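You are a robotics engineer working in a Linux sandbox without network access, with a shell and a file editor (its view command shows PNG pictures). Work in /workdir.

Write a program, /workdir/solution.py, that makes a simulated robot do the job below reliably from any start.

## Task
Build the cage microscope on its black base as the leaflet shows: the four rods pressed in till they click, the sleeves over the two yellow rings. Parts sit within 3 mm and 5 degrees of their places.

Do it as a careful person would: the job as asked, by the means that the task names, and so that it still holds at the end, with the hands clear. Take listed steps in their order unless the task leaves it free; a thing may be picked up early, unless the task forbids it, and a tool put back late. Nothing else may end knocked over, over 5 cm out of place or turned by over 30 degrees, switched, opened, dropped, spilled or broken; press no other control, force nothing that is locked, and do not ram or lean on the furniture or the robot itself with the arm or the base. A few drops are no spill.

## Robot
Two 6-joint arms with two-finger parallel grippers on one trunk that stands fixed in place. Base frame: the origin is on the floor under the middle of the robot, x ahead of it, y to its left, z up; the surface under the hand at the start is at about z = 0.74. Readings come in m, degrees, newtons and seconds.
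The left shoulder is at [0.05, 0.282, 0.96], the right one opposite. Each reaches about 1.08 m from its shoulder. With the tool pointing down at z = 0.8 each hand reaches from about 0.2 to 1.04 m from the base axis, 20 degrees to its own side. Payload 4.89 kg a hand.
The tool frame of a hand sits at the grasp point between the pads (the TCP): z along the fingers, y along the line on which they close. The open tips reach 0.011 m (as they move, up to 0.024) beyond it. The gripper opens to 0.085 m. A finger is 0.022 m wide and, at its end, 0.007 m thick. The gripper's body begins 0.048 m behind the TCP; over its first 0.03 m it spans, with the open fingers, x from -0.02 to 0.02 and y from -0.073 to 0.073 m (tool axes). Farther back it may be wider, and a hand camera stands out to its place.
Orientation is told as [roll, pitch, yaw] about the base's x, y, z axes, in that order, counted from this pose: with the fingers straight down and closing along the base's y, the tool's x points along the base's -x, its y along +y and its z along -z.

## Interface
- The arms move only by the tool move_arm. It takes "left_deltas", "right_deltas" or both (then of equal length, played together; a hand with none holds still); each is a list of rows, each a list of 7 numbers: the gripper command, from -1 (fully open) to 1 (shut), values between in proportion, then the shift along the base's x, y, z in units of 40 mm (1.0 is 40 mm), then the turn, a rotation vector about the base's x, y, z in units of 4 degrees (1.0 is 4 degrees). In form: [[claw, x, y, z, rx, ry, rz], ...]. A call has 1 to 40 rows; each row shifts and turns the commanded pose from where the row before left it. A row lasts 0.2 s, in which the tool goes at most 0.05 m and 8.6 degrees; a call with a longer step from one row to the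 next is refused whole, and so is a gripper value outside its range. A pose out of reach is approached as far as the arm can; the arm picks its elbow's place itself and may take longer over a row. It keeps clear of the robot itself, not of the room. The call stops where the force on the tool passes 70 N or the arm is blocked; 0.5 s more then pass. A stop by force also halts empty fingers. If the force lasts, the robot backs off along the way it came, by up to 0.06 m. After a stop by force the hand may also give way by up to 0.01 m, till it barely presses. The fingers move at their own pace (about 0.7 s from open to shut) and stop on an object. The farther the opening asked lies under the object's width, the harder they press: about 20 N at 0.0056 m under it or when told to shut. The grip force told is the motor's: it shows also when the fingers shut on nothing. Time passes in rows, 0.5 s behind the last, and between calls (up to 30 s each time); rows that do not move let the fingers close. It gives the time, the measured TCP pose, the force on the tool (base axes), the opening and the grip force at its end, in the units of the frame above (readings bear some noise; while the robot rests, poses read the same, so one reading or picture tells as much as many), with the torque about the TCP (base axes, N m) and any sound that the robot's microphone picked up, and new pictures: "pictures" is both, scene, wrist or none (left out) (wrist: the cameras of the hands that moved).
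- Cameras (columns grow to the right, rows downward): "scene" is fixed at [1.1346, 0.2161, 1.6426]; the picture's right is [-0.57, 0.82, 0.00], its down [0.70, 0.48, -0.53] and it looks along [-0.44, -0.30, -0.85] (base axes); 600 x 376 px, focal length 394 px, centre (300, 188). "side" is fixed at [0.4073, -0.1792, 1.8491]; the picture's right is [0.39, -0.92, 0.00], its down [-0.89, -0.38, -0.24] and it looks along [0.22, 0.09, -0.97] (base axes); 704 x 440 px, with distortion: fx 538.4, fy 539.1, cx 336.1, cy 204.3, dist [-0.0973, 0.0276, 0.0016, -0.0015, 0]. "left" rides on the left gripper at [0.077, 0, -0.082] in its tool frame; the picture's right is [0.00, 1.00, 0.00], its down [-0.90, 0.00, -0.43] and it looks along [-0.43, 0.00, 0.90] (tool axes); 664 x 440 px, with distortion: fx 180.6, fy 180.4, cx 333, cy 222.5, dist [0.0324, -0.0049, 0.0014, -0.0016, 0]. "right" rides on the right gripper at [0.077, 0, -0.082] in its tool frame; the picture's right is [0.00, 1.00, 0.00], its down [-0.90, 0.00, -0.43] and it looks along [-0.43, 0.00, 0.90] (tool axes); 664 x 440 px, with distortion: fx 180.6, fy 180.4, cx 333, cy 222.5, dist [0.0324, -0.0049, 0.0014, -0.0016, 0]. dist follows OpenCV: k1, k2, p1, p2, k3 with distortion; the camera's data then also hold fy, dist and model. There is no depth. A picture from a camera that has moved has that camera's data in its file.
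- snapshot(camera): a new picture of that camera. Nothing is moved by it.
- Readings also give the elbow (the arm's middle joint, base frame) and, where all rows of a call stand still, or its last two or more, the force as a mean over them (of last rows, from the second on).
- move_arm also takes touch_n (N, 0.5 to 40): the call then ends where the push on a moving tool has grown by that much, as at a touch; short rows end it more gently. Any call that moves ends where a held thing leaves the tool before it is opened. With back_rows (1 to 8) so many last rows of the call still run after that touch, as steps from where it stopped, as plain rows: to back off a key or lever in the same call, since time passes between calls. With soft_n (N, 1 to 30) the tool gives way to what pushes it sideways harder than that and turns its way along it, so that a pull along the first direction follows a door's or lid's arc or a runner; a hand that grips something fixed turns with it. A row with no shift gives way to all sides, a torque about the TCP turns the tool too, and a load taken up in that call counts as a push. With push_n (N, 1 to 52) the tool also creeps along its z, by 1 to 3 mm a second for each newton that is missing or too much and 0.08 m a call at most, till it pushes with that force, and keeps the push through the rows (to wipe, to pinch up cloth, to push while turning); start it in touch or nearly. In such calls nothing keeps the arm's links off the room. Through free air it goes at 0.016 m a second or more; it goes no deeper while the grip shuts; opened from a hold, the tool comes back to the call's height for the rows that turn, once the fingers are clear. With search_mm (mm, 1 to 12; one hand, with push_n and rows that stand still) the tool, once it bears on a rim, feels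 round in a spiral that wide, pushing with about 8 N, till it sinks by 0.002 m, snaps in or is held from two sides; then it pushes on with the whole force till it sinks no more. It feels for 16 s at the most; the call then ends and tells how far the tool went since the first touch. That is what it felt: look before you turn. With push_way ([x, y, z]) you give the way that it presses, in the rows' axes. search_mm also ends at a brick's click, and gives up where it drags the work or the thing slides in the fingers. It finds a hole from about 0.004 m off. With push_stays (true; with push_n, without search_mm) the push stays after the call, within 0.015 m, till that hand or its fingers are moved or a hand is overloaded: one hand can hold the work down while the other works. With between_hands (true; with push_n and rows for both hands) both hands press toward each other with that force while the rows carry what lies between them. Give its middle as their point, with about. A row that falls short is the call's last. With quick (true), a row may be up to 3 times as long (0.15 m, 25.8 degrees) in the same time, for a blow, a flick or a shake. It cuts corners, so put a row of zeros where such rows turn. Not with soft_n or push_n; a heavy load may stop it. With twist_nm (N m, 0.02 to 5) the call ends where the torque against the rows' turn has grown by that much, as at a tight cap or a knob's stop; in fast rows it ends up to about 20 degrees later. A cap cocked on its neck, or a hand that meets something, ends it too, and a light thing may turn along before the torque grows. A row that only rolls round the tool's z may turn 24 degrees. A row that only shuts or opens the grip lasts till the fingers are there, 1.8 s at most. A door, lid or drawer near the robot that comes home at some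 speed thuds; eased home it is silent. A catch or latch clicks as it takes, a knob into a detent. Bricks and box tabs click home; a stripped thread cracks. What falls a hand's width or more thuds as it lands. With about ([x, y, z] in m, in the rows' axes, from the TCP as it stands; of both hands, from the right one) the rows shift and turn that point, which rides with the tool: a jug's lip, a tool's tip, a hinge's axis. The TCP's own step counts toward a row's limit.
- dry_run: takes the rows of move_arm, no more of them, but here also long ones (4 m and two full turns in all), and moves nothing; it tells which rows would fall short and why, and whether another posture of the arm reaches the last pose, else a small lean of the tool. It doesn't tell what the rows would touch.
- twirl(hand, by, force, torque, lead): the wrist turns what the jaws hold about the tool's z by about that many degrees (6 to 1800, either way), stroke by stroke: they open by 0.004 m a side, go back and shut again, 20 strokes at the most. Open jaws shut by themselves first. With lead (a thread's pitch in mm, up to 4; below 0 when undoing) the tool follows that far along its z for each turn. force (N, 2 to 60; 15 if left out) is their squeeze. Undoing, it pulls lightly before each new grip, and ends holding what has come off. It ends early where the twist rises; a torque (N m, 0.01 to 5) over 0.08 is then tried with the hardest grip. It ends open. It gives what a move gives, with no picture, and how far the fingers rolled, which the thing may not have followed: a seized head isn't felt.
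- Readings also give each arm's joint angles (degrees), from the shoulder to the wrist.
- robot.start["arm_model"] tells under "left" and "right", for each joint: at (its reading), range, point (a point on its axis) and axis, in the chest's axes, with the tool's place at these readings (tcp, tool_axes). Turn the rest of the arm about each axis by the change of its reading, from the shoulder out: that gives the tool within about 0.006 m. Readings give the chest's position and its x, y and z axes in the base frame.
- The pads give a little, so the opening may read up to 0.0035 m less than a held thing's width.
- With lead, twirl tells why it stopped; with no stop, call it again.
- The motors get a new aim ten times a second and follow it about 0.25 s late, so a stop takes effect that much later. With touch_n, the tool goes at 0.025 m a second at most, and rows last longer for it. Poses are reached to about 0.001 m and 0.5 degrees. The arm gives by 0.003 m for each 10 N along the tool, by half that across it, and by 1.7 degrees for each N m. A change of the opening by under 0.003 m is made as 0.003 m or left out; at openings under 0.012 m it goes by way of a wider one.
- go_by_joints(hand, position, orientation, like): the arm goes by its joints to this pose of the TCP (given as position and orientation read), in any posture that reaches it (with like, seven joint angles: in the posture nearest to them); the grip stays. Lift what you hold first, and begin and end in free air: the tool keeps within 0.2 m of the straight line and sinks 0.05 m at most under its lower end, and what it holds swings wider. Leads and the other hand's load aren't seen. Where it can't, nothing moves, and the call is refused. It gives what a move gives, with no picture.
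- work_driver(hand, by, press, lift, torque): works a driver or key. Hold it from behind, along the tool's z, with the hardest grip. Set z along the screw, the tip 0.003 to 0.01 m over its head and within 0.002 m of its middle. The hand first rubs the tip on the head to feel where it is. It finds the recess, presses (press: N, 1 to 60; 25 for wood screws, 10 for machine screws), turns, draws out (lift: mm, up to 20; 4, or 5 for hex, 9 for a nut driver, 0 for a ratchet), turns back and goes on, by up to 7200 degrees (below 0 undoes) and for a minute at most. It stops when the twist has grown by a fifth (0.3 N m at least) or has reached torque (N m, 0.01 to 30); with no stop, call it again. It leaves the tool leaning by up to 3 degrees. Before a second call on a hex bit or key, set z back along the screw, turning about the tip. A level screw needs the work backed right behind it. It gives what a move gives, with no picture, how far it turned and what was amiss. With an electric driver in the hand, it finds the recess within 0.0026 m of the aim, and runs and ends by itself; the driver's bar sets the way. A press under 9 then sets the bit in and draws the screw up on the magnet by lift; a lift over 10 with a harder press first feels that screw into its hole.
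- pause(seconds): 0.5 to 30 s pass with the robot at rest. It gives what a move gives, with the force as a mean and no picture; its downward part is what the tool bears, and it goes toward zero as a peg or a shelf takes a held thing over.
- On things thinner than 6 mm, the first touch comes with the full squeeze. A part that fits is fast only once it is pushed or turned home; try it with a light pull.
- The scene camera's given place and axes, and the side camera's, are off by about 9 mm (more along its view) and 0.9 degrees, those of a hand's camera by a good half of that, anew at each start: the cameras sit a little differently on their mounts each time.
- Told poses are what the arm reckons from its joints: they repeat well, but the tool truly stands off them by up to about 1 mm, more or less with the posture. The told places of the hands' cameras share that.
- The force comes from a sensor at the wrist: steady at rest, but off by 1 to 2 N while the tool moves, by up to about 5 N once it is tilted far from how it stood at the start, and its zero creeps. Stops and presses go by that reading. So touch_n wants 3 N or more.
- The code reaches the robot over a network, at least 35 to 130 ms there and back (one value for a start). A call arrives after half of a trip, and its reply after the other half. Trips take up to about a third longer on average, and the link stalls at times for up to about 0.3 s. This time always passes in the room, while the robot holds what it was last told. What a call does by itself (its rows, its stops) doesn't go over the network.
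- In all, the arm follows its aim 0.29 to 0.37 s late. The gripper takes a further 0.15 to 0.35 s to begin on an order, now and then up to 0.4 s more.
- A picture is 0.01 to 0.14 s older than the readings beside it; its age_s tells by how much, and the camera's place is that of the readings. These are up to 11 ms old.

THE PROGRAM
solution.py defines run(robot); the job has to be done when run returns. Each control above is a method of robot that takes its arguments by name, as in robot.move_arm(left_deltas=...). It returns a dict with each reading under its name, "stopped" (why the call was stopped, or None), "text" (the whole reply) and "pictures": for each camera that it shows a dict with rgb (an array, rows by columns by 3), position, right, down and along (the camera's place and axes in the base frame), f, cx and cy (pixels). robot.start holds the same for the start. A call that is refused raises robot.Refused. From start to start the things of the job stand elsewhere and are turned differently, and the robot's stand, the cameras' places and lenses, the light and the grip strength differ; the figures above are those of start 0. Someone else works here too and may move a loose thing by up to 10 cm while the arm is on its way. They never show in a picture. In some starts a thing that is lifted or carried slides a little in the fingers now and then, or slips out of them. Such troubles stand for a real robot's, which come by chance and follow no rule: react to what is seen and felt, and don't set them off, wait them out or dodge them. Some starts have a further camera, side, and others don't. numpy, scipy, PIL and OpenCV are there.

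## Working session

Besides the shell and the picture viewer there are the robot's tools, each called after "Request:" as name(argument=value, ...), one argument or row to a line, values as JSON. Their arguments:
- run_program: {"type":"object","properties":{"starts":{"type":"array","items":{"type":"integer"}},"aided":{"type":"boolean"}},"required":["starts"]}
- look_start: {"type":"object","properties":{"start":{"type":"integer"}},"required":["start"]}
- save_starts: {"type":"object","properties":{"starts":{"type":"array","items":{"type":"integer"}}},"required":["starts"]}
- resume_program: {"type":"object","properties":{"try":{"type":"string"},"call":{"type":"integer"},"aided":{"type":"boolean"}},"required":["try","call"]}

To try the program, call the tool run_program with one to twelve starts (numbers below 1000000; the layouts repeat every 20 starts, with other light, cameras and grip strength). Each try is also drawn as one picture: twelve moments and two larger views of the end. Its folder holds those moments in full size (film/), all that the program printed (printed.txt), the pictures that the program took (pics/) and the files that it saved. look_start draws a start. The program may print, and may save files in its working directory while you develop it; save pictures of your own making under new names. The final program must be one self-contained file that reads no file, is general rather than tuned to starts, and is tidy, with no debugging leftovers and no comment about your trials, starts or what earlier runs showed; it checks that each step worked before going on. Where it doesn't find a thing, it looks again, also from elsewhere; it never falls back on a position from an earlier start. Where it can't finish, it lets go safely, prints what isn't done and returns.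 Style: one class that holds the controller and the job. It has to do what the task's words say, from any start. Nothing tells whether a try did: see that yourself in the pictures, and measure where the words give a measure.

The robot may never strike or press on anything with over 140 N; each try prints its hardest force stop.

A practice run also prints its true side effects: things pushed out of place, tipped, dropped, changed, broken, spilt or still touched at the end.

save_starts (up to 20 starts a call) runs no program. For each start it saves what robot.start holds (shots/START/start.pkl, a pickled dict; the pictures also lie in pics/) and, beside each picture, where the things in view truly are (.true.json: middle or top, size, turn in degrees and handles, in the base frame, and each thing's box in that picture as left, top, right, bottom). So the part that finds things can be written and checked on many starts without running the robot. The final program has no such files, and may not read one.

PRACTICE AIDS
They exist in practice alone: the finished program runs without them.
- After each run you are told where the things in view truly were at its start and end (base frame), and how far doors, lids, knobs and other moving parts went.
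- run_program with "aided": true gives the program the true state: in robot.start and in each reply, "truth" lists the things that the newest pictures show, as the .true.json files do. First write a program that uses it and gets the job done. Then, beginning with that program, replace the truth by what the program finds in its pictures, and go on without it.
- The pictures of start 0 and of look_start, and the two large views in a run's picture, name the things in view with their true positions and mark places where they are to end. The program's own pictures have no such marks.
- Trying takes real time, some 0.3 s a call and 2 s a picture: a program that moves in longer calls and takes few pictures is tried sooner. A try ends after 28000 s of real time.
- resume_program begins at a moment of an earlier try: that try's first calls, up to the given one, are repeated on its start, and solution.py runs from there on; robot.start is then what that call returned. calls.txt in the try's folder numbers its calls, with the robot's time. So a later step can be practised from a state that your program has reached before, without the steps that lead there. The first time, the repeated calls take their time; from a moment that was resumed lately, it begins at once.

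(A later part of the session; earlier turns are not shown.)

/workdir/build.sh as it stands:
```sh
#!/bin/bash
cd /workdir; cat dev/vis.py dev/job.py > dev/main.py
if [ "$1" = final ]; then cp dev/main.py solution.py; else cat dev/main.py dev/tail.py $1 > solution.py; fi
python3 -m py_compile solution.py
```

```bash
cd /workdir && sed -n '515,609p' dev/job.py; echo ------; cat dev/tail.py; cat last.sh; ls runs
```

```text
    def heard(self):
        return ' '.join(line for line in self.state['text'].splitlines() if line.startswith('heard'))

    def fetch(self, step):
        """Gets the step's part upright into an upright hand that reaches its place."""
        hands = list(PARKED)
        for _ in range(4):
            item = self.find(step.name)
            self.sought = item.pose
            self.pick(item, step, hands)
            if item.rest == 'lying':
                self.stand_up()
            elif self.here()[4] != 0 or self.beyond_reach(self.hand, self.entry(self.hand, step)) > 0:
                self.set_down()
            else:
                return
        raise RuntimeError(f'no hand gets the {step.name} to its place')

    def measure_slide(self):
        """Looks at the held thing and corrects how far down it sits in the fingers."""
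        item = thing(self.held.item.name, np.r_[self.foot(), self.here()[3]])
        views = [self.look()]
        seen = fit(views, fit(views, item, colour_score, (0, 0, 14, 0), 2, 15), edge_score, (0, 0, 2, 0), 3)
        slide = item.pose[2] - seen.pose[2]
        if slide > 1.5:
            self.held.foot[2] += slide

    def fit_part(self, step):
        self.fetch(step)
        entry = self.entry(self.hand, step)
        xy, yaw = entry[:2], entry[3]
        self.travel(self.pose_with_foot_at(xy, step.rim + 20, yaw))
        self.check_hold()
        self.measure_slide()
        lowest = step.seat - 2
        if any(item.name == 'rod' and not item.loose for item in self.things):
            lowest = max(lowest, ROD_TOP - PALM + 1.5 - self.held.foot[2])
        if lowest < step.rim - 4:
            self.feel(xy, step.rim)
        else:
            for above in (8, 4):
                self.move(self.pose_with_foot_at(xy, lowest + above, yaw), step=10)
        self.lower_to(lowest)
        self.check_hold()
        if self.foot()[2] > max(lowest, step.seat) + 3:
            raise RuntimeError(f'the {step.name} sticks above its seat')
        item = self.release(np.r_[xy, step.seat, self.base[self.hand][3]], loose=False)
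        self.rise(45, step=15)
        self.check_seated(item)

    def check_seated(self, item):
        views = [self.look()]

    # ------------------------------------------------------------ the job

    def recover(self):
        """Frees the hand after a setback, and looks again at the table where it happened."""
        where = self.tool()[0]
        self.rise(30, step=10)
        if self.held and abs(self.opening() - self.held.item.kind.width) < 2:
            if self.held.item.name == 'rod':
                self.return_rod()
            else:
                self.set_down()
        else:
            self.held = None
            self.look_round(where)

    def build(self):
        self.locate_base()
        self.take_stock(self.calibrate_hand('right') + self.calibrate_hand('left'))
        while self.todo:
            step = self.todo[0]
            for attempt in range(5):
                try:
                    (self.fit_rod if step.name == 'rod' else self.fit_part)(step)
                    break
                except RuntimeError as setback:
                    print(f'Setback: {setback}.')
                    self.recover()
            else:
                raise RuntimeError(f'the {step.name} could not be fitted')
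            self.todo.pop(0)

    def run(self):
        try:
            self.build()
            print('The microscope is built.')
        except (RuntimeError, self.robot.Refused) as trouble:
            print(f'Stopped: {trouble}. Not done:', ', '.join(step.name for step in self.todo))
        self.use(None)


def run(robot):
    MicroscopeBuilder(robot).run()
------


# DEBUG
import pickle, time, traceback
np.set_printoptions(precision=1, suppress=True, linewidth=200)
cv2.setNumThreads(1)
class Debug(MicroscopeBuilder):
    def __init__(self, robot):
        self.log = []; self.n = 0; self.tag = []
        super().__init__(robot)
    def say(self, *a):
        print(f"[{self.n} t{self.state['time_s']:.0f} {(self.hand or '-')[0]}]", *a, flush=True)
    def play(self, rows, **o):
        self.n += 1
        try: return super().play(rows, **o)
        finally:
            h = self.heard()
            if h: self.say(h)
    def look(self):
        self.n += 1
        r = self.robot.snapshot(camera=self.hand); pic = r['pictures'][self.hand]
        self.truth = r.get('truth')
        self.log.append(dict(n=self.n, pic={k: (cv2.imencode('.png', v)[1] if k == 'rgb' else v) for k, v in pic.items()}, hand=self.hand, mount=self.mount[self.hand], tool=self.tool(), gap=self.opening(), base=self.base[self.hand], truth=self.truth, tag=list(self.tag), step=20 - len(self.todo),
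                             held=self.held and (self.held.item.name, self.held.foot.copy()), things=[(t.name, t.pose.copy(), t.rest, t.loose, t.score) for t in self.things]))
        return make_view(pic, self.mount[self.hand], self.tool(), self.opening(), self.base[self.hand])
def wrap(name, after=None):
    f = getattr(MicroscopeBuilder, name)
    def g(self, *a, **k):
        self.tag.append(name)
        try:
            n = self.n; r = f(self, *a, **k)
            if after: after(self, n, r, *a)
            return r
        finally: self.tag.pop()
    setattr(Debug, name, g)
wrap('calibrate_hand', lambda s, n, r, h: s.say('cal', s.mount[h], s.base[h]))
wrap('take_stock', lambda s, n, r, *a: s.say('stock', {k: s.lacking(k) for k in KINDS if k != 'base' and s.lacking(k)}, [(t.name, t.rest[0], t.pose[[0, 1, 3]].round().tolist(), round(float(t.score), 2)) for t in s.things if t.loose and (t.score < 0.5 or t.rest != 'upright')]))
wrap('pick', lambda s, n, r, *a: s.say('picked', s.held.item.name, s.held.item.pose, s.here()[3:], s.held.foot, round(s.opening(), 1)))
wrap('pick_rod', lambda s, n, r, *a: s.say('picked rod', s.held.item.pose, s.here()[3:], s.held.foot))
wrap('feel', lambda s, n, r, xy, rim: s.say('  in after', s.n - n - 3, s.foot()[:2] - xy, s.held.foot))
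wrap('lower_to', lambda s, n, r, z: s.say('  down', r, round(s.foot()[2] - z, 1), s.force()))
wrap('measure_slide'); wrap('check_seated'); wrap('look_round'); wrap('survey')
for name in ('set_down', 'stand_up', 'return_rod', 'recover'): wrap(name, lambda s, n, r, name=name: s.say('did', name, s.tool()[0]))
def run(robot):
    x = Debug(robot); t = time.process_time()
    try: x.run()
    except Exception: traceback.print_exc(file=__import__('sys').stdout)
    print('cpu', round(time.process_time() - t))
    pickle.dump(x.log, open('log.pkl', 'wb'))
f=$(ls -d /workdir/runs/* | tail -1)
sed 's/ T \[[^]]*\]//; s/(left hand): the force on the tool.*//; s/(right hand): the force on the tool.*//' $f/printed.txt
002_start0
003_start0
004_start13
005_start13
006_start13
007_start13
008_start13
009_start13
010_start13
011_start13
012_start13
013_start13
014_start13
015_start13
016_start13
017_start20
017_start21
018_start22
018_start23
018_start24
018_start25
018_start26
018_start27
018_start28
018_start29
018_start30
018_start31
018_start32
018_start34
```

```bash
cd /workdir && ./build.sh
```

```text
(no output)
```

Request:
run_program(
  starts=[21],
  aided=true,
)

```text
start 21: the program ran to its end; ended at 966 s after 487 calls; force stops 0; side effects: none; picture: runs/019_start21/film.png
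truly, at the start (base frame, m): lamp puck middle [0.575, -0.411, 0.753], turned 133.0 degrees; opal diffuser middle [0.5, -0.347, 0.745], turned 0.0 degrees; short cage sleeve middle [0.622, -0.01, 0.752], turned 104.0 degrees; short cage sleeve middle [0.543, 0.078, 0.752], turned -165.0 degrees; green cage plate middle [0.519, -0.073, 0.745], turned -176.0 degrees; short cage sleeve middle [0.57, -0.238, 0.752], turned 150.0 degrees; short cage sleeve middle [0.572, 0.22, 0.752], turned 129.0 degrees; red cage plate middle [0.685, 0.218, 0.745], turned -86.0 degrees; long cage sleeve middle [0.614, -0.087, 0.757], turned 116.0 degrees; long cage sleeve middle [0.603, 0.072, 0.757], turned -122.0 degrees; blue cage plate middle [0.684, 0.048, 0.745], turned 32.0 degrees; specimen cell middle [0.531, -0.285, 0.747], turned 135.0 degrees; cage objective middle [0.676, -0.053, 0.756], turned -145.0 degrees; draw tube middle [0.57, -0.153, 0.767], turned -30.0 degrees; cage eyepiece middle [0.492, -0.139, 0.76], turned -85.0 degrees; eyepiece cover middle [0.66, -0.542, 0.746], turned -30.0 degrees
truly, at the end (base frame, m): lamp puck middle [0.665, -0.17, 0.758], turned 131.0 degrees; opal diffuser middle [0.665, -0.17, 0.768], turned 0.0 degrees; short cage sleeve middle [0.645, -0.151, 0.772], turned 57.0 degrees; short cage sleeve middle [0.685, -0.191, 0.807], turned 146.0 degrees; green cage plate middle [0.665, -0.17, 0.79], turned -90.0 degrees; short cage sleeve middle [0.685, -0.191, 0.772], turned -19.0 degrees; short cage sleeve middle [0.645, -0.15, 0.807], turned 80.0 degrees; red cage plate middle [0.665, -0.17, 0.825], turned -90.0 degrees; long cage sleeve middle [0.685, -0.19, 0.847], turned 132.0 degrees; long cage sleeve middle [0.645, -0.151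, 0.847], turned -167.0 degrees; blue cage plate middle [0.665, -0.17, 0.87], turned 0.0 degrees; specimen cell middle [0.665, -0.171, 0.796], turned 139.0 degrees; cage objective middle [0.665, -0.17, 0.825], turned -145.0 degrees; draw tube middle [0.665, -0.17, 0.888], turned -30.0 degrees; cage eyepiece middle [0.665, -0.17, 0.917], turned -84.0 degrees; eyepiece cover middle [0.665, -0.17, 0.934], turned -30.0 degrees
3]
[250 t545 l]   down True 2.4 [ 0.8  0.7 -0.1]
[262 t569 r] picked cell [ 530.7 -283.6  740.     0. ] [0. 0.] [-0.7 -0.  34.4] 26.7
[268 t579 r]   down False 0.3 [0.6 0.7 0.3]
Setback: the short sleeve is not where it was.
[284 t605 l] stock {} []
[284 t605 l] did recover [648.6  78.  902.9]
[291 t620 l] picked short sleeve [511.4 123.5 740.    0. ] [0. 0.] [ 0.4 -0.  34.7] 13.5
[299 t636 l]   in after 2 [0.2 0.5] [ 0.4 -0.  34.7]
[301 t644 l]   down False -0.1 [ 0.1  0.3 -0.7]
[312 t662 l] picked short sleeve [571.3 219.9 740.    0. ] [0. 0.] [ 0.7  0.  34.6] 14.0
[320 t678 l]   in after 2 [-0.1  0.6] [ 0.7  0.  34.6]
[322 t686 l]   down False -1.2 [-0.1  1.1 -0.5]
[332 t703 l] picked red plate [683.5 217.5 740.    4.5] [4.5 0. ] [ 0.2 -0.  22.3] 54.0
[338 t714 l]   in after 0 [-0.4  0.2] [ 0.2 -0.  22.3]
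[340 t721 l]   down False 1.6 [-1.   1.6  3.1]
[351 t737 l] picked objective [675.2 -53.3 740.    0. ] [0. 0.] [ 0.  -0.  46.4] 26.5
[357 t746 l]   in after 0 [-0. -0.] [ 0.  -0.  46.4]
[359 t751 l]   down False 2.0 [-0.2  0.7  3.1]
[370 t767 l] picked long sleeve [613.  -87.4 740.    0. ] [-60.   0.] [ 0.4  0.  44.6] 14.0
[376 t776 l]   in after 0 [ 0.3 -0.7] [ 0.4  0.  44.6]
[378 t783 l]   down False 1.6 [0.5 0.  2.7]
[388 t798 l] picked long sleeve [602.1  72.4 740.    0. ] [0. 0.] [-0.4 -0.  44.2] 13.5
[394 t808 l]   in after 0 [0.  0.4] [-0.4 -0.  44.2]
[396 t814 l]   down False 1.8 [-0.3  1.   1.8]
[406 t830 l] picked blue plate [682.3  47.4 740.   31.5] [31.5  0. ] [ 0.5 -0.  22.4] 54.0
Setback: stopped in row 4 (left hand): the held thing left the tool; the commanded pose is now the measured one.
[416 t844 l] stock {} []
[416 t844 l] did recover [783.6 -25.4 903.1]
[423 t856 l] picked blue plate [679.7  26.3 740.   25.5] [25.5  0. ] [-0.3  0.  22.4] 54.0
[429 t866 l]   in after 0 [-0.1  0.1] [-0.3  0.  22.4]
[430 t869 l]   down False 1.9 [-0.6  0.8  1.9]
[440 t883 l] picked draw tube [ 569.1 -153.3  740.     0. ] [0. 0.] [ 0.5  0.  55.8] 29.7
[446 t891 l]   in after 0 [0.  0.5] [ 0.5  0.  55.8]
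[447 t895 l]   down False 2.2 [-0.4  0.8  2.7]
[457 t909 l] picked eyepiece [ 490.6 -139.4  740.     0. ] [0. 0.] [ 0.1  0.  44.7] 28.9
[463 t918 l]   in after 0 [-0.4  0.4] [ 0.1  0.  44.7]
[465 t922 l]   down False 2.0 [-0.4  0.2  2.2]
[476 t944 r] picked cover [ 659.2 -541.6  740.     0. ] [0. 0.] [ 0.3  0.  25.7] 35.1
[482 t955 r]   in after 0 [-0.3 -0.2] [ 0.3  0.  25.7]
[483 t957 r]   down False 2.0 [-0.8  0.2  4.9]
The microscope is built.
cpu 44
```

```bash
cd /workdir && ls runs/019_start21 && head -c 7000 runs/019_start21/printed.txt
```

```text
calls.txt
film
film.png
log.pkl
pics
printed.txt
solution.py
[25 t49 r] cal [ 4.2 -5.4 -5.5 -0.4 -0.3 -0.1] [ 665.1 -169.1  760.    -0. ]
[48 t97 l] cal [-3.9  1.7 -2.9 -0.7 -0.3  0.3] [ 663.7 -170.2  760.     0. ]
[48 t97 l] stock {} []
[56 t145 r] picked lamp [ 575.6 -409.9  740.     0. ] [0. 0.] [ 0.1  0.  41.1] 24.0
[65 t163 r]   in after 3 [ 0.4 -0.4] [ 0.1  0.  41.1]
[66 t166 r]   down True 2.1 [ 0.3 -0.1 -0.1]
[76 t181 r] picked diffuser [ 500.1 -346.3  740.     0. ] [0. 0.] [-0.3  0.  26. ] 30.5
[84 t196 r]   in after 2 [-0.1 -0.4] [-0.3  0.  26. ]
[85 t198 r]   down True 2.2 [-0.3  0.1  0.9]
[98 t225 l] picked rod [581.3 129.8 746.    0. ] [0. 1.] [ 0.3 -0.  93.7]
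[106 t242 l]   in after 0 [0.5 0.2] [ 0.3 -0.  93.1]
[107 t245 l]   down False 2.0 [-0.5  0.9  3.7]
[108 t247 l] heard: snap
[120 t271 l] picked rod [626.3 129.9 746.    0. ] [0.  1.2] [-0.2 -0.  93.2]
[128 t288 l]   in after 0 [0.2 0.2] [-0.2 -0.  92.9]
[129 t291 l]   down False 2.4 [-0.9 -0.3  3.1]
[131 t294 l] heard: snap
[143 t317 l] picked rod [671.6 129.8 746.    0. ] [0.  1.1] [ 0.1 -0.  92.9]
[151 t334 l]   in after 0 [ 0.7 -0. ] [ 0.1 -0.  92.7]
[152 t337 l]   down False 2.3 [-0.2  1.4  5.5]
[156 t344 l] heard: snap
[168 t367 l] picked rod [716.3 129.6 746.    0. ] [0. 1.] [ 0.3  0.  93.5]
[176 t384 l]   in after 0 [-0.  -0.1] [ 0.3  0.  93.3]
[177 t388 l]   down True 2.2 [-0.3  0.7  1. ]
[179 t391 l] heard: snap
[190 t416 r] picked short sleeve [ 570.5 -236.6  740.     0. ] [0. 0.] [-0.5 -0.  34.5] 14.0
[208 t459 r]   in after 12 [ 0.3 -1. ] [-0.5 -0.  34.5]
[210 t467 r]   down False 1.0 [0.  0.2 0.1]
[222 t490 l] picked short sleeve [620.3 -10.4 740.    0. ] [0. 0.] [-0.1  0.  34.5] 13.5
[230 t504 l]   in after 2 [-0.1  0.9] [-0.1  0.  34.5]
[232 t512 l]   down False 0.0 [-0.2  0.6 -0.3]
[242 t527 l] picked green plate [518.2 -73.  740.    4.4] [-85.6   0. ] [-0.6 -0.  21.9] 54.0
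[248 t538 l]   in after 0 [ 0.2 -0. ] [-0.6 -0.  24.3]
[250 t545 l]   down True 2.4 [ 0.8  0.7 -0.1]
[262 t569 r] picked cell [ 530.7 -283.6  740.     0. ] [0. 0.] [-0.7 -0.  34.4] 26.7
[268 t579 r]   down False 0.3 [0.6 0.7 0.3]
Setback: the short sleeve is not where it was.
[284 t605 l] stock {} []
[284 t605 l] did recover [648.6  78.  902.9]
[291 t620 l] picked short sleeve [511.4 123.5 740.    0. ] [0. 0.] [ 0.4 -0.  34.7] 13.5
[299 t636 l]   in after 2 [0.2 0.5] [ 0.4 -0.  34.7]
[301 t644 l]   down False -0.1 [ 0.1  0.3 -0.7]
[312 t662 l] picked short sleeve [571.3 219.9 740.    0. ] [0. 0.] [ 0.7  0.  34.6] 14.0
[320 t678 l]   in after 2 [-0.1  0.6] [ 0.7  0.  34.6]
[322 t686 l]   down False -1.2 [-0.1  1.1 -0.5]
[332 t703 l] picked red plate [683.5 217.5 740.    4.5] [4.5 0. ] [ 0.2 -0.  22.3] 54.0
[338 t714 l]   in after 0 [-0.4  0.2] [ 0.2 -0.  22.3]
[340 t721 l]   down False 1.6 [-1.   1.6  3.1]
[351 t737 l] picked objective [675.2 -53.3 740.    0. ] [0. 0.] [ 0.  -0.  46.4] 26.5
[357 t746 l]   in after 0 [-0. -0.] [ 0.  -0.  46.4]
[359 t751 l]   down False 2.0 [-0.2  0.7  3.1]
[370 t767 l] picked long sleeve [613.  -87.4 740.    0. ] [-60.   0.] [ 0.4  0.  44.6] 14.0
[376 t776 l]   in after 0 [ 0.3 -0.7] [ 0.4  0.  44.6]
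[378 t783 l]   down False 1.6 [0.5 0.  2.7]
[388 t798 l] picked long sleeve [602.1  72.4 740.    0. ] [0. 0.] [-0.4 -0.  44.2] 13.5
[394 t808 l]   in after 0 [0.  0.4] [-0.4 -0.  44.2]
[396 t814 l]   down False 1.8 [-0.3  1.   1.8]
[406 t830 l] picked blue plate [682.3  47.4 740.   31.5] [31.5  0. ] [ 0.5 -0.  22.4] 54.0
Setback: stopped in row 4 (left hand): the held thing left the tool; the commanded pose is now the measured one.
[416 t844 l] stock {} []
[416 t844 l] did recover [783.6 -25.4 903.1]
[423 t856 l] picked blue plate [679.7  26.3 740.   25.5] [25.5  0. ] [-0.3  0.  22.4] 54.0
[429 t866 l]   in after 0 [-0.1  0.1] [-0.3  0.  22.4]
[430 t869 l]   down False 1.9 [-0.6  0.8  1.9]
[440 t883 l] picked draw tube [ 569.1 -153.3  740.     0. ] [0. 0.] [ 0.5  0.  55.8] 29.7
[446 t891 l]   in after 0 [0.  0.5] [ 0.5  0.  55.8]
[447 t895 l]   down False 2.2 [-0.4  0.8  2.7]
[457 t909 l] picked eyepiece [ 490.6 -139.4  740.     0. ] [0. 0.] [ 0.1  0.  44.7] 28.9
[463 t918 l]   in after 0 [-0.4  0.4] [ 0.1  0.  44.7]
[465 t922 l]   down False 2.0 [-0.4  0.2  2.2]
[476 t944 r] picked cover [ 659.2 -541.6  740.     0. ] [0. 0.] [ 0.3  0.  25.7] 35.1
[482 t955 r]   in after 0 [-0.3 -0.2] [ 0.3  0.  25.7]
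[483 t957 r]   down False 2.0 [-0.8  0.2  4.9]
The microscope is built.
cpu 44
```

View /workdir/runs/019_start21/film.png

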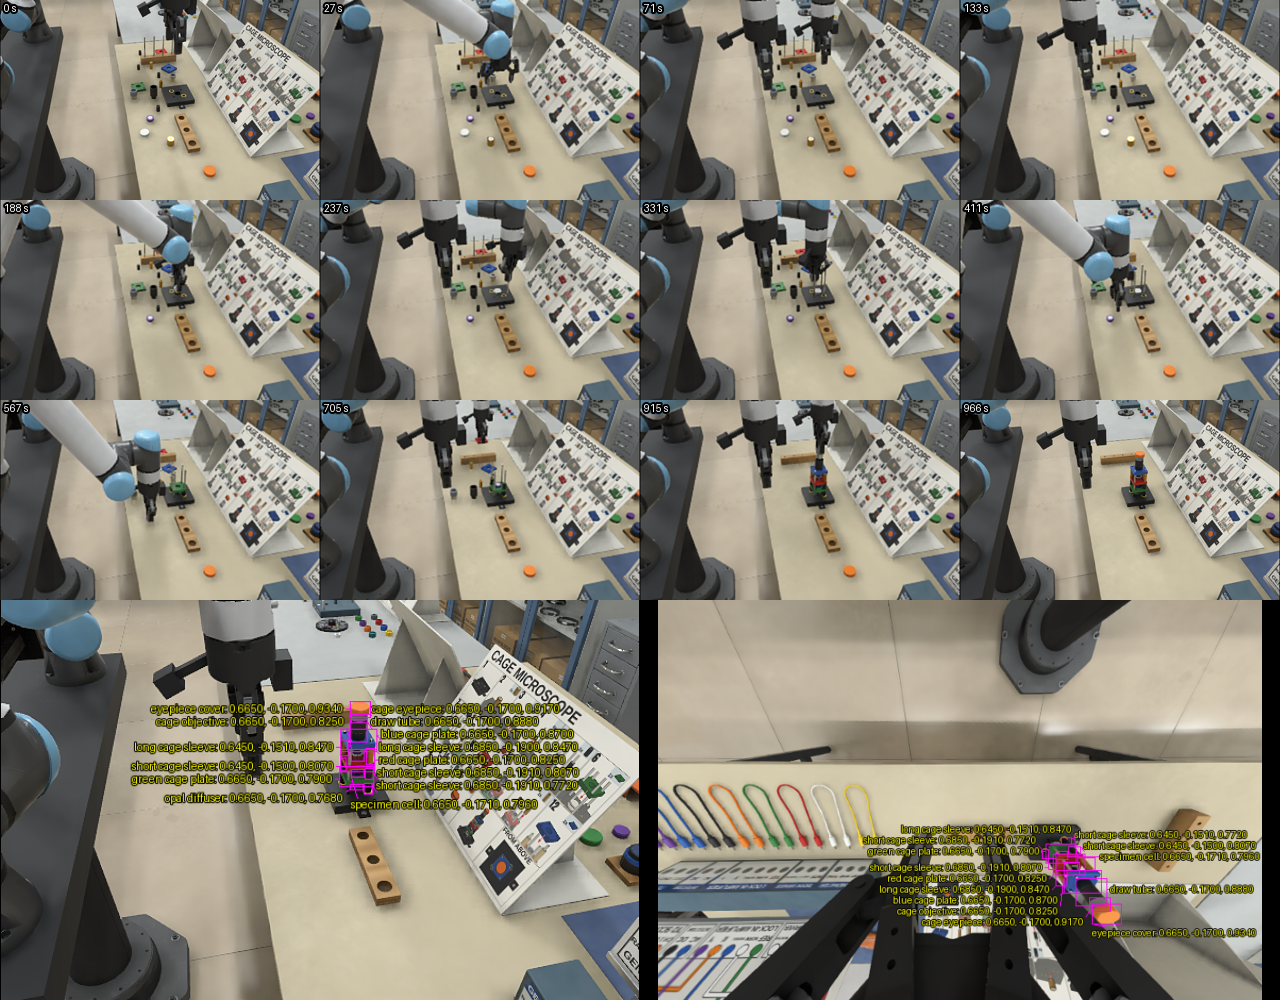

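```bash
cd /workdir && python3 - <<'E'
s=open('dev/tail.py').read()
s=s.replace("""*a, flush=True)""","""*a, flush=True, file=DBG)""")
s=s.replace("cv2.setNumThreads(1)\n","cv2.setNumThreads(1)\nDBG = open('dbg.txt', 'w')\n_print = print\ndef print(*a, **k):\n    _print(*a, **k)\n    if 'file' not in k: _print(*a, file=DBG, flush=True)\n")
open('dev/tail.py','w').write(s)
E
./build.sh; head -c 1500 runs/019_start21/calls.txt
```

```text
1 4.2 s move_arm
2 7.3 s move_arm
3 7.4 s snapshot
4 10.9 s move_arm
5 11.0 s snapshot
6 14.4 s move_arm
7 14.5 s snapshot
8 16.9 s move_arm
9 16.9 s snapshot
10 20.4 s move_arm
11 20.5 s snapshot
12 22.5 s move_arm
13 26.8 s move_arm
14 26.9 s snapshot
15 31.3 s move_arm
16 31.4 s snapshot
17 35.8 s move_arm
18 35.9 s snapshot
19 37.9 s move_arm
20 38.0 s snapshot
21 42.4 s move_arm
22 42.5 s snapshot
23 46.9 s move_arm
24 46.9 s snapshot
25 48.9 s move_arm
26 53.3 s move_arm
27 59.0 s move_arm
28 59.1 s snapshot
29 62.5 s move_arm
30 62.6 s snapshot
31 65.0 s move_arm
32 65.0 s snapshot
33 68.4 s move_arm
34 68.5 s snapshot
35 70.5 s move_arm
36 74.9 s move_arm
37 75.0 s snapshot
38 79.4 s move_arm
39 79.4 s snapshot
40 83.8 s move_arm
41 83.9 s snapshot
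42 85.9 s move_arm
43 86.0 s snapshot
44 90.5 s move_arm
45 90.8 s snapshot
46 95.2 s move_arm
47 95.3 s snapshot
48 97.2 s move_arm
49 133.4 s move_arm
50 135.3 s move_arm
51 138.9 s move_arm
52 139.0 s snapshot
53 140.3 s move_arm
54 142.1 s move_arm
55 143.6 s move_arm
56 145.0 s move_arm
57 146.6 s move_arm
58 150.1 s move_arm
59 150.2 s snapshot
60 151.9 s move_arm
61 153.1 s move_arm
62 155.2 s move_arm
63 158.2 s move_arm
64 161.1 s move_arm
65 162.8 s move_arm
66 166.0 s move_arm
67 167.3 s move_arm
68 168.9 s move_arm
69 168.9 s snapshot
70 170.6 s move_arm
71 174.2 s move_arm
72 174.3 s snapshot
73 175.9 s move_arm
74 177.6 s move_arm
75 179.8 s move_arm
76 181.1 s move_arm
77 182.7 s move_arm
78 186.1 s move_arm
```

Request:
run_program(
  starts=[20,26,27,34,37,28],
  aided=true,
)

```text
start 20: the program ran to its end; ended at 543 s after 235 calls; force stops 0; side effects: cm rod3 is still touched; picture: runs/020_start20/film.png
truly, at the start (base frame, m): lamp puck middle [0.804, -0.368, 0.753], turned 24.0 degrees; opal diffuser middle [0.731, -0.004, 0.745], turned 6.0 degrees; short cage sleeve middle [0.841, -0.233, 0.752], turned 119.0 degrees; short cage sleeve middle [0.644, 0.25, 0.752], turned -80.0 degrees; green cage plate middle [0.822, 0.097, 0.745], turned -43.0 degrees; short cage sleeve middle [0.846, -0.2, 0.752], turned 170.0 degrees; short cage sleeve middle [0.884, -0.021, 0.752], turned 52.0 degrees; red cage plate middle [0.659, 0.079, 0.745], turned 147.0 degrees; long cage sleeve middle [0.68, 0.233, 0.757], turned 70.0 degrees; long cage sleeve middle [0.582, -0.152, 0.757], turned 22.0 degrees; blue cage plate middle [0.845, 0.252, 0.745], turned -26.0 degrees; specimen cell middle [0.659, -0.469, 0.747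], turned 109.0 degrees; cage objective middle [0.564, -0.095, 0.756], turned -129.0 degrees; draw tube middle [0.715, -0.478, 0.755], turned 174.0 degrees; cage eyepiece middle [0.658, -0.194, 0.76], turned 101.0 degrees; eyepiece cover middle [0.835, -0.025, 0.746], turned -154.0 degrees
truly, at the end (base frame, m): lamp puck middle [0.765, -0.12, 0.758], turned 24.0 degrees; opal diffuser middle [0.765, -0.121, 0.768], turned 8.0 degrees; short cage sleeve middle [0.841, -0.233, 0.752], turned 119.0 degrees; short cage sleeve middle [0.644, 0.25, 0.752], turned -80.0 degrees; green cage plate middle [0.822, 0.097, 0.745], turned -43.0 degrees; short cage sleeve middle [0.846, -0.2, 0.752], turned 170.0 degrees; short cage sleeve middle [0.884, -0.021, 0.752], turned 52.0 degrees; red cage plate middle [0.659, 0.079, 0.745], turned 147.0 degrees; long cage sleeve middle [0.68, 0.233, 0.757], turned 70.0 degrees; long cage sleeve middle [0.582, -0.152, 0.757], turned 22.0 degrees; blue cage plate middle [0.845, 0.252, 0.745], turned -26.0 degrees; specimen cell middle [0.659, -0.469, 0.747], turned 109.0 degrees; cage objective middle [0.564, -0.095, 0.756], turned -129.0 degrees; draw tube middle [0.715, -0.478, 0.755], turned 174.0 degrees; cage eyepiece middle [0.658, -0.194, 0.76], turned 101.0 degrees; eyepiece cover middle [0.835, -0.025, 0.746], turned -154.0 degrees
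Setback: the rod does not go in.
Stopped: the rod does not go in. Not done: rod, short sleeve, short sleeve, green plate, cell, short sleeve, short sleeve, red plate, objective, long sleeve, long sleeve, blue plate, draw tube, eyepiece, cover
cpu 46

start 26: the program ran to its end; ended at 1085 s after 560 calls; force stops 0; side effects: none; picture: runs/020_start26/film.png
truly, at the start (base frame, m): lamp puck middle [0.856, -0.083, 0.753], turned 87.0 degrees; opal diffuser middle [0.746, -0.526, 0.745], turned -91.0 degrees; short cage sleeve middle [0.638, -0.192, 0.752], turned -124.0 degrees; short cage sleeve middle [0.783, -0.275, 0.752], turned 161.0 degrees; green cage plate middle [0.816, 0.035, 0.745], turned -49.0 degrees; short cage sleeve middle [0.825, 0.179, 0.752], turned 27.0 degrees; short cage sleeve middle [0.611, 0.039, 0.752], turned -147.0 degrees; red cage plate middle [0.73, 0.223, 0.745], turned 156.0 degrees; long cage sleeve middle [0.89, 0.039, 0.757], turned -138.0 degrees; long cage sleeve middle [0.676, -0.145, 0.757], turned -37.0 degrees; blue cage plate middle [0.625, 0.228, 0.745], turned -157.0 degrees; specimen cell middle [0.653, -0.363, 0.747], turned -83.0 degrees; cage objective middle [0.854, -0.512, 0.756], turned 66.0 degrees; draw tube middle [0.86, -0.348, 0.767], turned 90.0 degrees; cage eyepiece middle [0.678, -0.304, 0.76], turned -46.0 degrees; eyepiece cover middle [0.628, -0.467, 0.746], turned -166.0 degrees
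truly, at the end (base frame, m): lamp puck middle [0.765, -0.17, 0.758], turned 87.0 degrees; opal diffuser middle [0.765, -0.17, 0.768], turned -91.0 degrees; short cage sleeve middle [0.745, -0.15, 0.772], turned -169.0 degrees; short cage sleeve middle [0.785, -0.19, 0.772], turned 121.0 degrees; green cage plate middle [0.765, -0.17, 0.79], turned -90.0 degrees; short cage sleeve middle [0.745, -0.15, 0.807], turned 41.0 degrees; short cage sleeve middle [0.785, -0.19, 0.807], turned 169.0 degrees; red cage plate middle [0.765, -0.17, 0.825], turned 0.0 degrees; long cage sleeve middle [0.745, -0.15, 0.847], turned 76.0 degrees; long cage sleeve middle [0.785, -0.19, 0.847], turned -82.0 degrees; blue cage plate middle [0.765, -0.17, 0.87], turned 180.0 degrees; specimen cell middle [0.765, -0.17, 0.796], turned -78.0 degrees; cage objective middle [0.765, -0.17, 0.825], turned 66.0 degrees; draw tube middle [0.765, -0.17, 0.888], turned 90.0 degrees; cage eyepiece middle [0.765, -0.17, 0.917], turned -46.0 degrees; eyepiece cover middle [0.766, -0.17, 0.934], turned -166.0 degrees
Setback: the cell sticks above its seat.
Setback: the long sleeve is not where it was.
The microscope is built.
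cpu 37

start 27: the program ran to its end; ended at 533 s after 250 calls; force stops 0; side effects: none; picture: runs/020_start27/film.png
truly, at the start (base frame, m): lamp puck middle [0.648, -0.325, 0.753], turned -141.0 degrees; opal diffuser middle [0.856, -0.379, 0.745], turned 139.0 degrees; short cage sleeve middle [0.597, 0.071, 0.752], turned 152.0 degrees; short cage sleeve middle [0.728, -0.05, 0.752], turned -97.0 degrees; green cage plate middle [0.668, -0.003, 0.745], turned 100.0 degrees; short cage sleeve middle [0.771, 0.23, 0.752], turned 72.0 degrees; short cage sleeve middle [0.831, 0.172, 0.752], turned -119.0 degrees; red cage plate middle [0.854, 0.239, 0.745], turned -72.0 degrees; long cage sleeve middle [0.582, -0.028, 0.757], turned 123.0 degrees; long cage sleeve middle [0.708, 0.177, 0.757], turned -43.0 degrees; blue cage plate middle [0.845, 0.044, 0.745], turned -14.0 degrees; specimen cell middle [0.676, -0.232, 0.747], turned 41.0 degrees; cage objective middle [0.589, -0.286, 0.756], turned -171.0 degrees; draw tube middle [0.859, -0.267, 0.767], turned -46.0 degrees; cage eyepiece middle [0.822, -0.478, 0.76], turned 86.0 degrees; eyepiece cover middle [0.784, -0.38, 0.746], turned -111.0 degrees
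truly, at the end (base frame, m): 
Setback: stopped in row 4 (right hand): the held thing left the tool; the commanded pose is now the measured one.
Setback: stopped in row 14 (right hand): the held thing left the tool; the commanded pose is now the measured one.
Setback: no rod is left in the rack.
Setback: no rod is left in the rack.
Setback: no rod is left in the rack.
Setback: no rod is left in the rack.
Stopped: the arm fell short of its aim. Not done: rod, short sleeve, short sleeve, green plate, cell, short sleeve, short sleeve, red plate, objective, long sleeve, long sleeve, blue plate, draw tube, eyepiece, cover
cpu 51

start 34: the program ran to its end; ended at 927 s after 485 calls; force stops 0; side effects: none; picture: runs/020_start34/film.png
truly, at the start (base frame, m): lamp puck middle [0.765, -0.319, 0.753], turned -73.0 degrees; opal diffuser middle [0.503, -0.297, 0.745], turned -7.0 degrees; short cage sleeve middle [0.701, 0.323, 0.752], turned -22.0 degrees; short cage sleeve middle [0.745, 0.092, 0.752], turned 13.0 degrees; green cage plate middle [0.53, 0.119, 0.745], turned 46.0 degrees; short cage sleeve middle [0.569, 0.23, 0.752], turned 153.0 degrees; short cage sleeve middle [0.501, -0.143, 0.752], turned -9.0 degrees; red cage plate middle [0.725, 0.166, 0.745], turned -83.0 degrees; long cage sleeve middle [0.515, 0.227, 0.757], turned 176.0 degrees; long cage sleeve middle [0.654, 0.368, 0.757], turned 60.0 degrees; blue cage plate middle [0.647, 0.127, 0.745], turned -10.0 degrees; specimen cell middle [0.72, -0.125, 0.747], turned 115.0 degrees; cage objective middle [0.692, -0.329, 0.756], turned -75.0 degrees; draw tube middle [0.728, 0.054, 0.755], turned 107.0 degrees; cage eyepiece middle [0.563, -0.098, 0.76],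 turned -113.0 degrees; eyepiece cover middle [0.574, 0.04, 0.746], turned 21.0 degrees
truly, at the end (base frame, m): lamp puck middle [0.665, -0.02, 0.758], turned -76.0 degrees; opal diffuser middle [0.664, -0.02, 0.768], turned -7.0 degrees; short cage sleeve middle [0.645, 0.0, 0.807], turned 11.0 degrees; short cage sleeve middle [0.685, -0.04, 0.772], turned 35.0 degrees; green cage plate middle [0.665, -0.02, 0.79], turned 90.0 degrees; short cage sleeve middle [0.685, -0.04, 0.807], turned 57.0 degrees; short cage sleeve middle [0.645, 0.0, 0.772], turned -62.0 degrees; red cage plate middle [0.665, -0.02, 0.825], turned -90.0 degrees; long cage sleeve middle [0.685, -0.04, 0.847], turned 131.0 degrees; long cage sleeve middle [0.645, -0.001, 0.847], turned 13.0 degrees; blue cage plate middle [0.665, -0.021, 0.87], turned 0.0 degrees; specimen cell middle [0.665, -0.02, 0.796], turned 116.0 degrees; cage objective middle [0.665, -0.02, 0.825], turned -75.0 degrees; draw tube middle [0.665, -0.02, 0.888], turned -169.0 degrees; cage eyepiece middle [0.665, -0.02, 0.917], turned -113.0 degrees; eyepiece cover middle [0.664, -0.02, 0.934], turned 36.0 degrees
Setback: the fingers missed the lamp.
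The microscope is built.
cpu 58

start 37: the program ran to its end; ended at 875 s after 451 calls; force stops 0; side effects: lk yellow lead a was pushed out of place; picture: runs/020_start37/film.png
truly, at the start (base frame, m): lamp puck middle [0.628, -0.144, 0.753], turned 62.0 degrees; opal diffuser middle [0.622, -0.082, 0.745], turned 106.0 degrees; short cage sleeve middle [0.683, 0.062, 0.752], turned 25.0 degrees; short cage sleeve middle [0.847, -0.045, 0.752], turned 95.0 degrees; green cage plate middle [0.644, 0.192, 0.745], turned 147.0 degrees; short cage sleeve middle [0.624, 0.261, 0.752], turned -89.0 degrees; short cage sleeve middle [0.668, -0.014, 0.752], turned -156.0 degrees; red cage plate middle [0.803, 0.172, 0.745], turned -80.0 degrees; long cage sleeve middle [0.789, 0.378, 0.757], turned -178.0 degrees; long cage sleeve middle [0.584, 0.0, 0.757], turned -169.0 degrees; blue cage plate middle [0.831, 0.088, 0.745], turned 27.0 degrees; specimen cell middle [0.782, -0.364, 0.747], turned -139.0 degrees; cage objective middle [0.604, -0.244, 0.756], turned 30.0 degrees; draw tube middle [0.656, -0.222, 0.767], turned -99.0 degrees; cage eyepiece middle [0.693, -0.127, 0.76], turned -141.0 degrees; eyepiece cover middle [0.817, -0.134, 0.746], turned -9.0 degrees
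truly, at the end (base frame, m): lamp puck middle [0.765, -0.02, 0.758], turned 60.0 degrees; opal diffuser middle [0.765, -0.021, 0.768], turned 106.0 degrees; short cage sleeve middle [0.785, -0.041, 0.807], turned -11.0 degrees; short cage sleeve middle [0.785, -0.04, 0.772], turned -79.0 degrees; green cage plate middle [0.765, -0.021, 0.79], turned -180.0 degrees; short cage sleeve middle [0.745, 0.0, 0.807], turned -139.0 degrees; short cage sleeve middle [0.745, 0.0, 0.772], turned 139.0 degrees; red cage plate middle [0.765, -0.02, 0.825], turned -90.0 degrees; long cage sleeve middle [0.789, 0.378, 0.757], turned -178.0 degrees; long cage sleeve middle [0.785, -0.041, 0.847], turned 147.0 degrees; blue cage plate middle [0.831, 0.088, 0.745], turned 27.0 degrees; specimen cell middle [0.765, -0.021, 0.796], turned -143.0 degrees; cage objective middle [0.765, -0.02, 0.825], turned 30.0 degrees; draw tube middle [0.648, -0.317, 0.755], turned -11.0 degrees; cage eyepiece middle [0.693, -0.127, 0.76], turned -141.0 degrees; eyepiece cover middle [0.817, -0.134, 0.746], turned -9.0 degrees
Setback: the fingers missed the long sleeve.
Setback: the fingers missed the long sleeve.
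Setback: the fingers missed the long sleeve.
Setback: the fingers missed the long sleeve.
Setback: the fingers missed the long sleeve.
Stopped: the long sleeve could not be fitted. Not done: long sleeve, blue plate, draw tube, eyepiece, cover
cpu 63

start 28: the program ran to its end; ended at 1094 s after 447 calls; force stops 0; side effects: none; picture: runs/020_start28/film.png
truly, at the start (base frame, m): lamp puck middle [0.752, -0.258, 0.753], turned 56.0 degrees; opal diffuser middle [0.644, -0.369, 0.745], turned -128.0 degrees; short cage sleeve middle [0.547, 0.047, 0.752], turned 152.0 degrees; short cage sleeve middle [0.616, -0.016, 0.752], turned -175.0 degrees; green cage plate middle [0.802, 0.099, 0.745], turned -14.0 degrees; short cage sleeve middle [0.615, -0.085, 0.752], turned 154.0 degrees; short cage sleeve middle [0.824, 0.248, 0.752], turned 29.0 degrees; red cage plate middle [0.603, 0.169, 0.745], turned 112.0 degrees; long cage sleeve middle [0.813, 0.325, 0.757], turned -175.0 degrees; long cage sleeve middle [0.652, -0.062, 0.757], turned 177.0 degrees; blue cage plate middle [0.744, 0.418, 0.745], turned -5.0 degrees; specimen cell middle [0.566, -0.089, 0.747], turned 54.0 degrees; cage objective middle [0.601, -0.157, 0.756], turned -86.0 degrees; draw tube middle [0.595, 0.069, 0.767], turned 90.0 degrees; cage eyepiece middle [0.538, -0.162, 0.76], turned -172.0 degrees; eyepiece cover middle [0.674, 0.081, 0.746], turned 107.0 degrees
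truly, at the end (base frame, m): lamp puck middle [0.715, -0.021, 0.758], turned 56.0 degrees; opal diffuser middle [0.715, -0.021, 0.768], turned -125.0 degrees; short cage sleeve middle [0.547, 0.047, 0.752], turned 152.0 degrees; short cage sleeve middle [0.735, -0.04, 0.772], turned 152.0 degrees; green cage plate middle [0.715, -0.02, 0.79], turned 0.0 degrees; short cage sleeve middle [0.695, 0.0, 0.772], turned 99.0 degrees; short cage sleeve middle [0.824, 0.248, 0.752], turned 29.0 degrees; red cage plate middle [0.603, 0.169, 0.745], turned 112.0 degrees; long cage sleeve middle [0.813, 0.325, 0.757], turned -175.0 degrees; long cage sleeve middle [0.652, -0.062, 0.757], turned 177.0 degrees; blue cage plate middle [0.744, 0.418, 0.745], turned -5.0 degrees; specimen cell middle [0.684, -0.028, 0.772], turned 19.0 degrees; cage objective middle [0.601, -0.157, 0.756], turned -86.0 degrees; draw tube middle [0.595, 0.069, 0.767], turned 90.0 degrees; cage eyepiece middle [0.538, -0.162, 0.76], turned -172.0 degrees; eyepiece cover middle [0.674, 0.081, 0.746], turned 107.0 degrees
Setback: the fingers missed the short sleeve.
Setback: stopped in row 12 (right hand): the held thing left the tool; the commanded pose is now the measured one.
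Setback: no cell is to be seen.
Setback: no cell is to be seen.
Setback: no cell is to be seen.
Setback: no cell is to be seen.
Stopped: the cell could not be fitted. Not done: cell, short sleeve, short sleeve, red plate, objective, long sleeve, long sleeve, blue plate, draw tube, eyepiece, cover
cpu 214
```

```bash
cd /workdir && for s in 20 27; do echo == $s; cut -c1-220 runs/020_start$s/dbg.txt; done
```

```text
== 20
[25 t47 r] cal [-1.9  3.4 -2.5 -0.3  0.2 -0. ] [ 764.7 -120.5  760.    -0.1]
[48 t94 l] cal [ 1.2 -5.3  1.3 -0.4 -0.5 -0.2] [ 764.6 -120.7  760.    -0. ]
[48 t94 l] stock {} [('draw tube', 'l', [714.0, -479.0, 265.0], 0.95)]
[56 t144 r] picked lamp [ 803.8 -368.4  740.     0. ] [0. 0.] [ 0.3  0.  41.7] 23.9
[62 t153 r]   in after 0 [0.2 0.1] [ 0.3  0.  41.7]
[63 t157 r]   down False 1.4 [-1.3 -0.4  2.9]
[74 t179 l] picked diffuser [730.6  -4.2 740.    0. ] [0. 0.] [ 0.5 -0.  25.8] 30.4
[82 t192 l]   in after 2 [-0.7 -0. ] [ 0.5 -0.  25.8]
[83 t194 l]   down False 2.6 [-0.8  0.5  3.9]
[96 t225 r] picked rod [682.  179.6 746.    0. ] [0. 1.] [ 0.4  0.  93.6]
[106 t245 r]   in after 2 [-0.4  0.6] [ 0.4  0.  93.8]
[107 t248 r]   down False 2.3 [-1.   0.2  4.1]
[109 t252 r] heard: snap
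[122 t279 l] picked rod [726.6 179.4 746.    0. ] [0.  1.1] [ 0.1 -0.  93.1]
[130 t295 l]   in after 0 [-0.1 -0.8] [ 0.1 -0.  93.1]
[131 t298 l]   down False 2.0 [-0.7  0.9  3.3]
[133 t302 l] heard: snap
[145 t324 l] picked rod [771.8 179.4 746.    0. ] [0.  0.9] [ 0.1  0.  93.6]
[153 t340 l]   in after 0 [-0.9 -1. ] [ 0.1  0.  93.8]
[154 t344 l]   down False 1.9 [-0.6  1.2  3.6]
[156 t347 l] heard: snap
[168 t370 l] picked rod [817.  179.5 746.    0. ] [0. 1.] [-0.1  0.  92.9]
Setback: the rod does not go in.
Stopped: the rod does not go in. Not done: rod, short sleeve, short sleeve, green plate, cell, short sleeve, short sleeve, red plate, objective, long sleeve, long sleeve, blue plate, draw tube, eyepiece, cover
cpu 46
== 27
[25 t48 r] cal [ 2.6 -2.9  6.6 -0.5 -0.2  0. ] [ 765.2 -169.2  760.     0. ]
[48 t98 l] cal [-0.2 -1.5  6.1 -0.4 -0.   0.9] [ 764.  -171.4  760.     0. ]
[48 t98 l] stock {} []
[56 t148 r] picked lamp [ 648.9 -324.8  740.     0. ] [0. 0.] [-0.5 -0.  41.3] 23.5
Setback: stopped in row 4 (right hand): the held thing left the tool; the commanded pose is now the measured one.
[65 t160 r] stock {} [('lamp', 'u', [679.0, -416.0, 0.0], 0.47)]
[65 t160 r] did recover [ 756.3 -325.5  903.1]
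[72 t176 r] picked lamp [ 678.2 -416.   740.     0. ] [0. 0.] [-0.1 -0.  40.9] 24.0
[87 t211 r]   in after 9 [-1.2 -0.1] [-0.1 -0.  40.9]
[88 t214 r]   down False 1.9 [-0.6  0.1  2.9]
[98 t229 r] picked diffuser [ 856.1 -378.   740.     0. ] [0. 0.] [-0.2 -0.  25.6] 30.5
[107 t246 r]   in after 3 [-0.6  0.1] [-0.2 -0.  25.6]
[108 t248 r]   down True 2.7 [-0.1 -0.3 -0.2]
[120 t270 r] picked rod [681.8 130.8 746.    0. ] [0.  1.1] [ 0.6  0.  92.6]
[128 t287 r]   in after 0 [0.1 0.3] [ 0.6  0.  92.9]
[129 t290 r]   down False 2.2 [-1.1 -0.3  4.1]
[131 t294 r] heard: snap
[143 t318 r] picked rod [726.6 130.8 746.    0. ] [0.  1.5] [ 0.8 -0.  93.1]
[153 t338 r]   in after 2 [-0.5 -0.5] [ 0.8 -0.  92.8]
[154 t342 r]   down True 2.4 [-0.5 -0.3  0.6]
[156 t345 r] heard: snap
[168 t368 r] picked rod [772.  130.9 746.    0. ] [0.  0.9] [ 0.5  0.  93.6]
Setback: stopped in row 14 (right hand): the held thing left the tool; the commanded pose is now the measured one.
[178 t384 r] stock {'rod': 1} []
[178 t384 r] did recover [ 849.  -143.6  902.9]
[188 t411 l] picked rod [816.7 128.8 746.    0. ] [0.  0.8] [-0.3  0.  93. ]
[196 t426 l]   in after 0 [-0.8 -0.5] [-0.3  0.  92.6]
[198 t431 l]   down True 2.1 [-0.2 -0.4  0.8]
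[200 t435 l] did return_rod [680.9 128.8 916. ]
[210 t461 r] picked rod [681.9 130.9 746.    0. ] [0.  0.3] [ 0.2 -0.  93.9]
[220 t482 r]   in after 2 [-0.  -0.3] [ 0.2 -0.  93.8]
[221 t485 r]   down False 2.2 [-1.2 -0.8  3.6]
[223 t489 r] heard: snap
Setback: no rod is left in the rack.
[234 t505 r] stock {'rod': 1} []
[234 t505 r] did recover [ 851.6 -189.3  902.8]
Setback: no rod is left in the rack.
[241 t514 r] stock {'rod': 1} []
[241 t514 r] did recover [ 933.7 -196.2  903.3]
Setback: no rod is left in the rack.
[248 t525 r] stock {'rod': 1} []
[248 t525 r] did recover [ 915.3 -225.5  988.2]
Setback: no rod is left in the rack.
Stopped: the arm fell short of its aim. Not done: rod, short sleeve, short sleeve, green plate, cell, short sleeve, short sleeve, red plate, objective, long sleeve, long sleeve, blue plate, draw tube, eyepiece, cover
cpu 51
```

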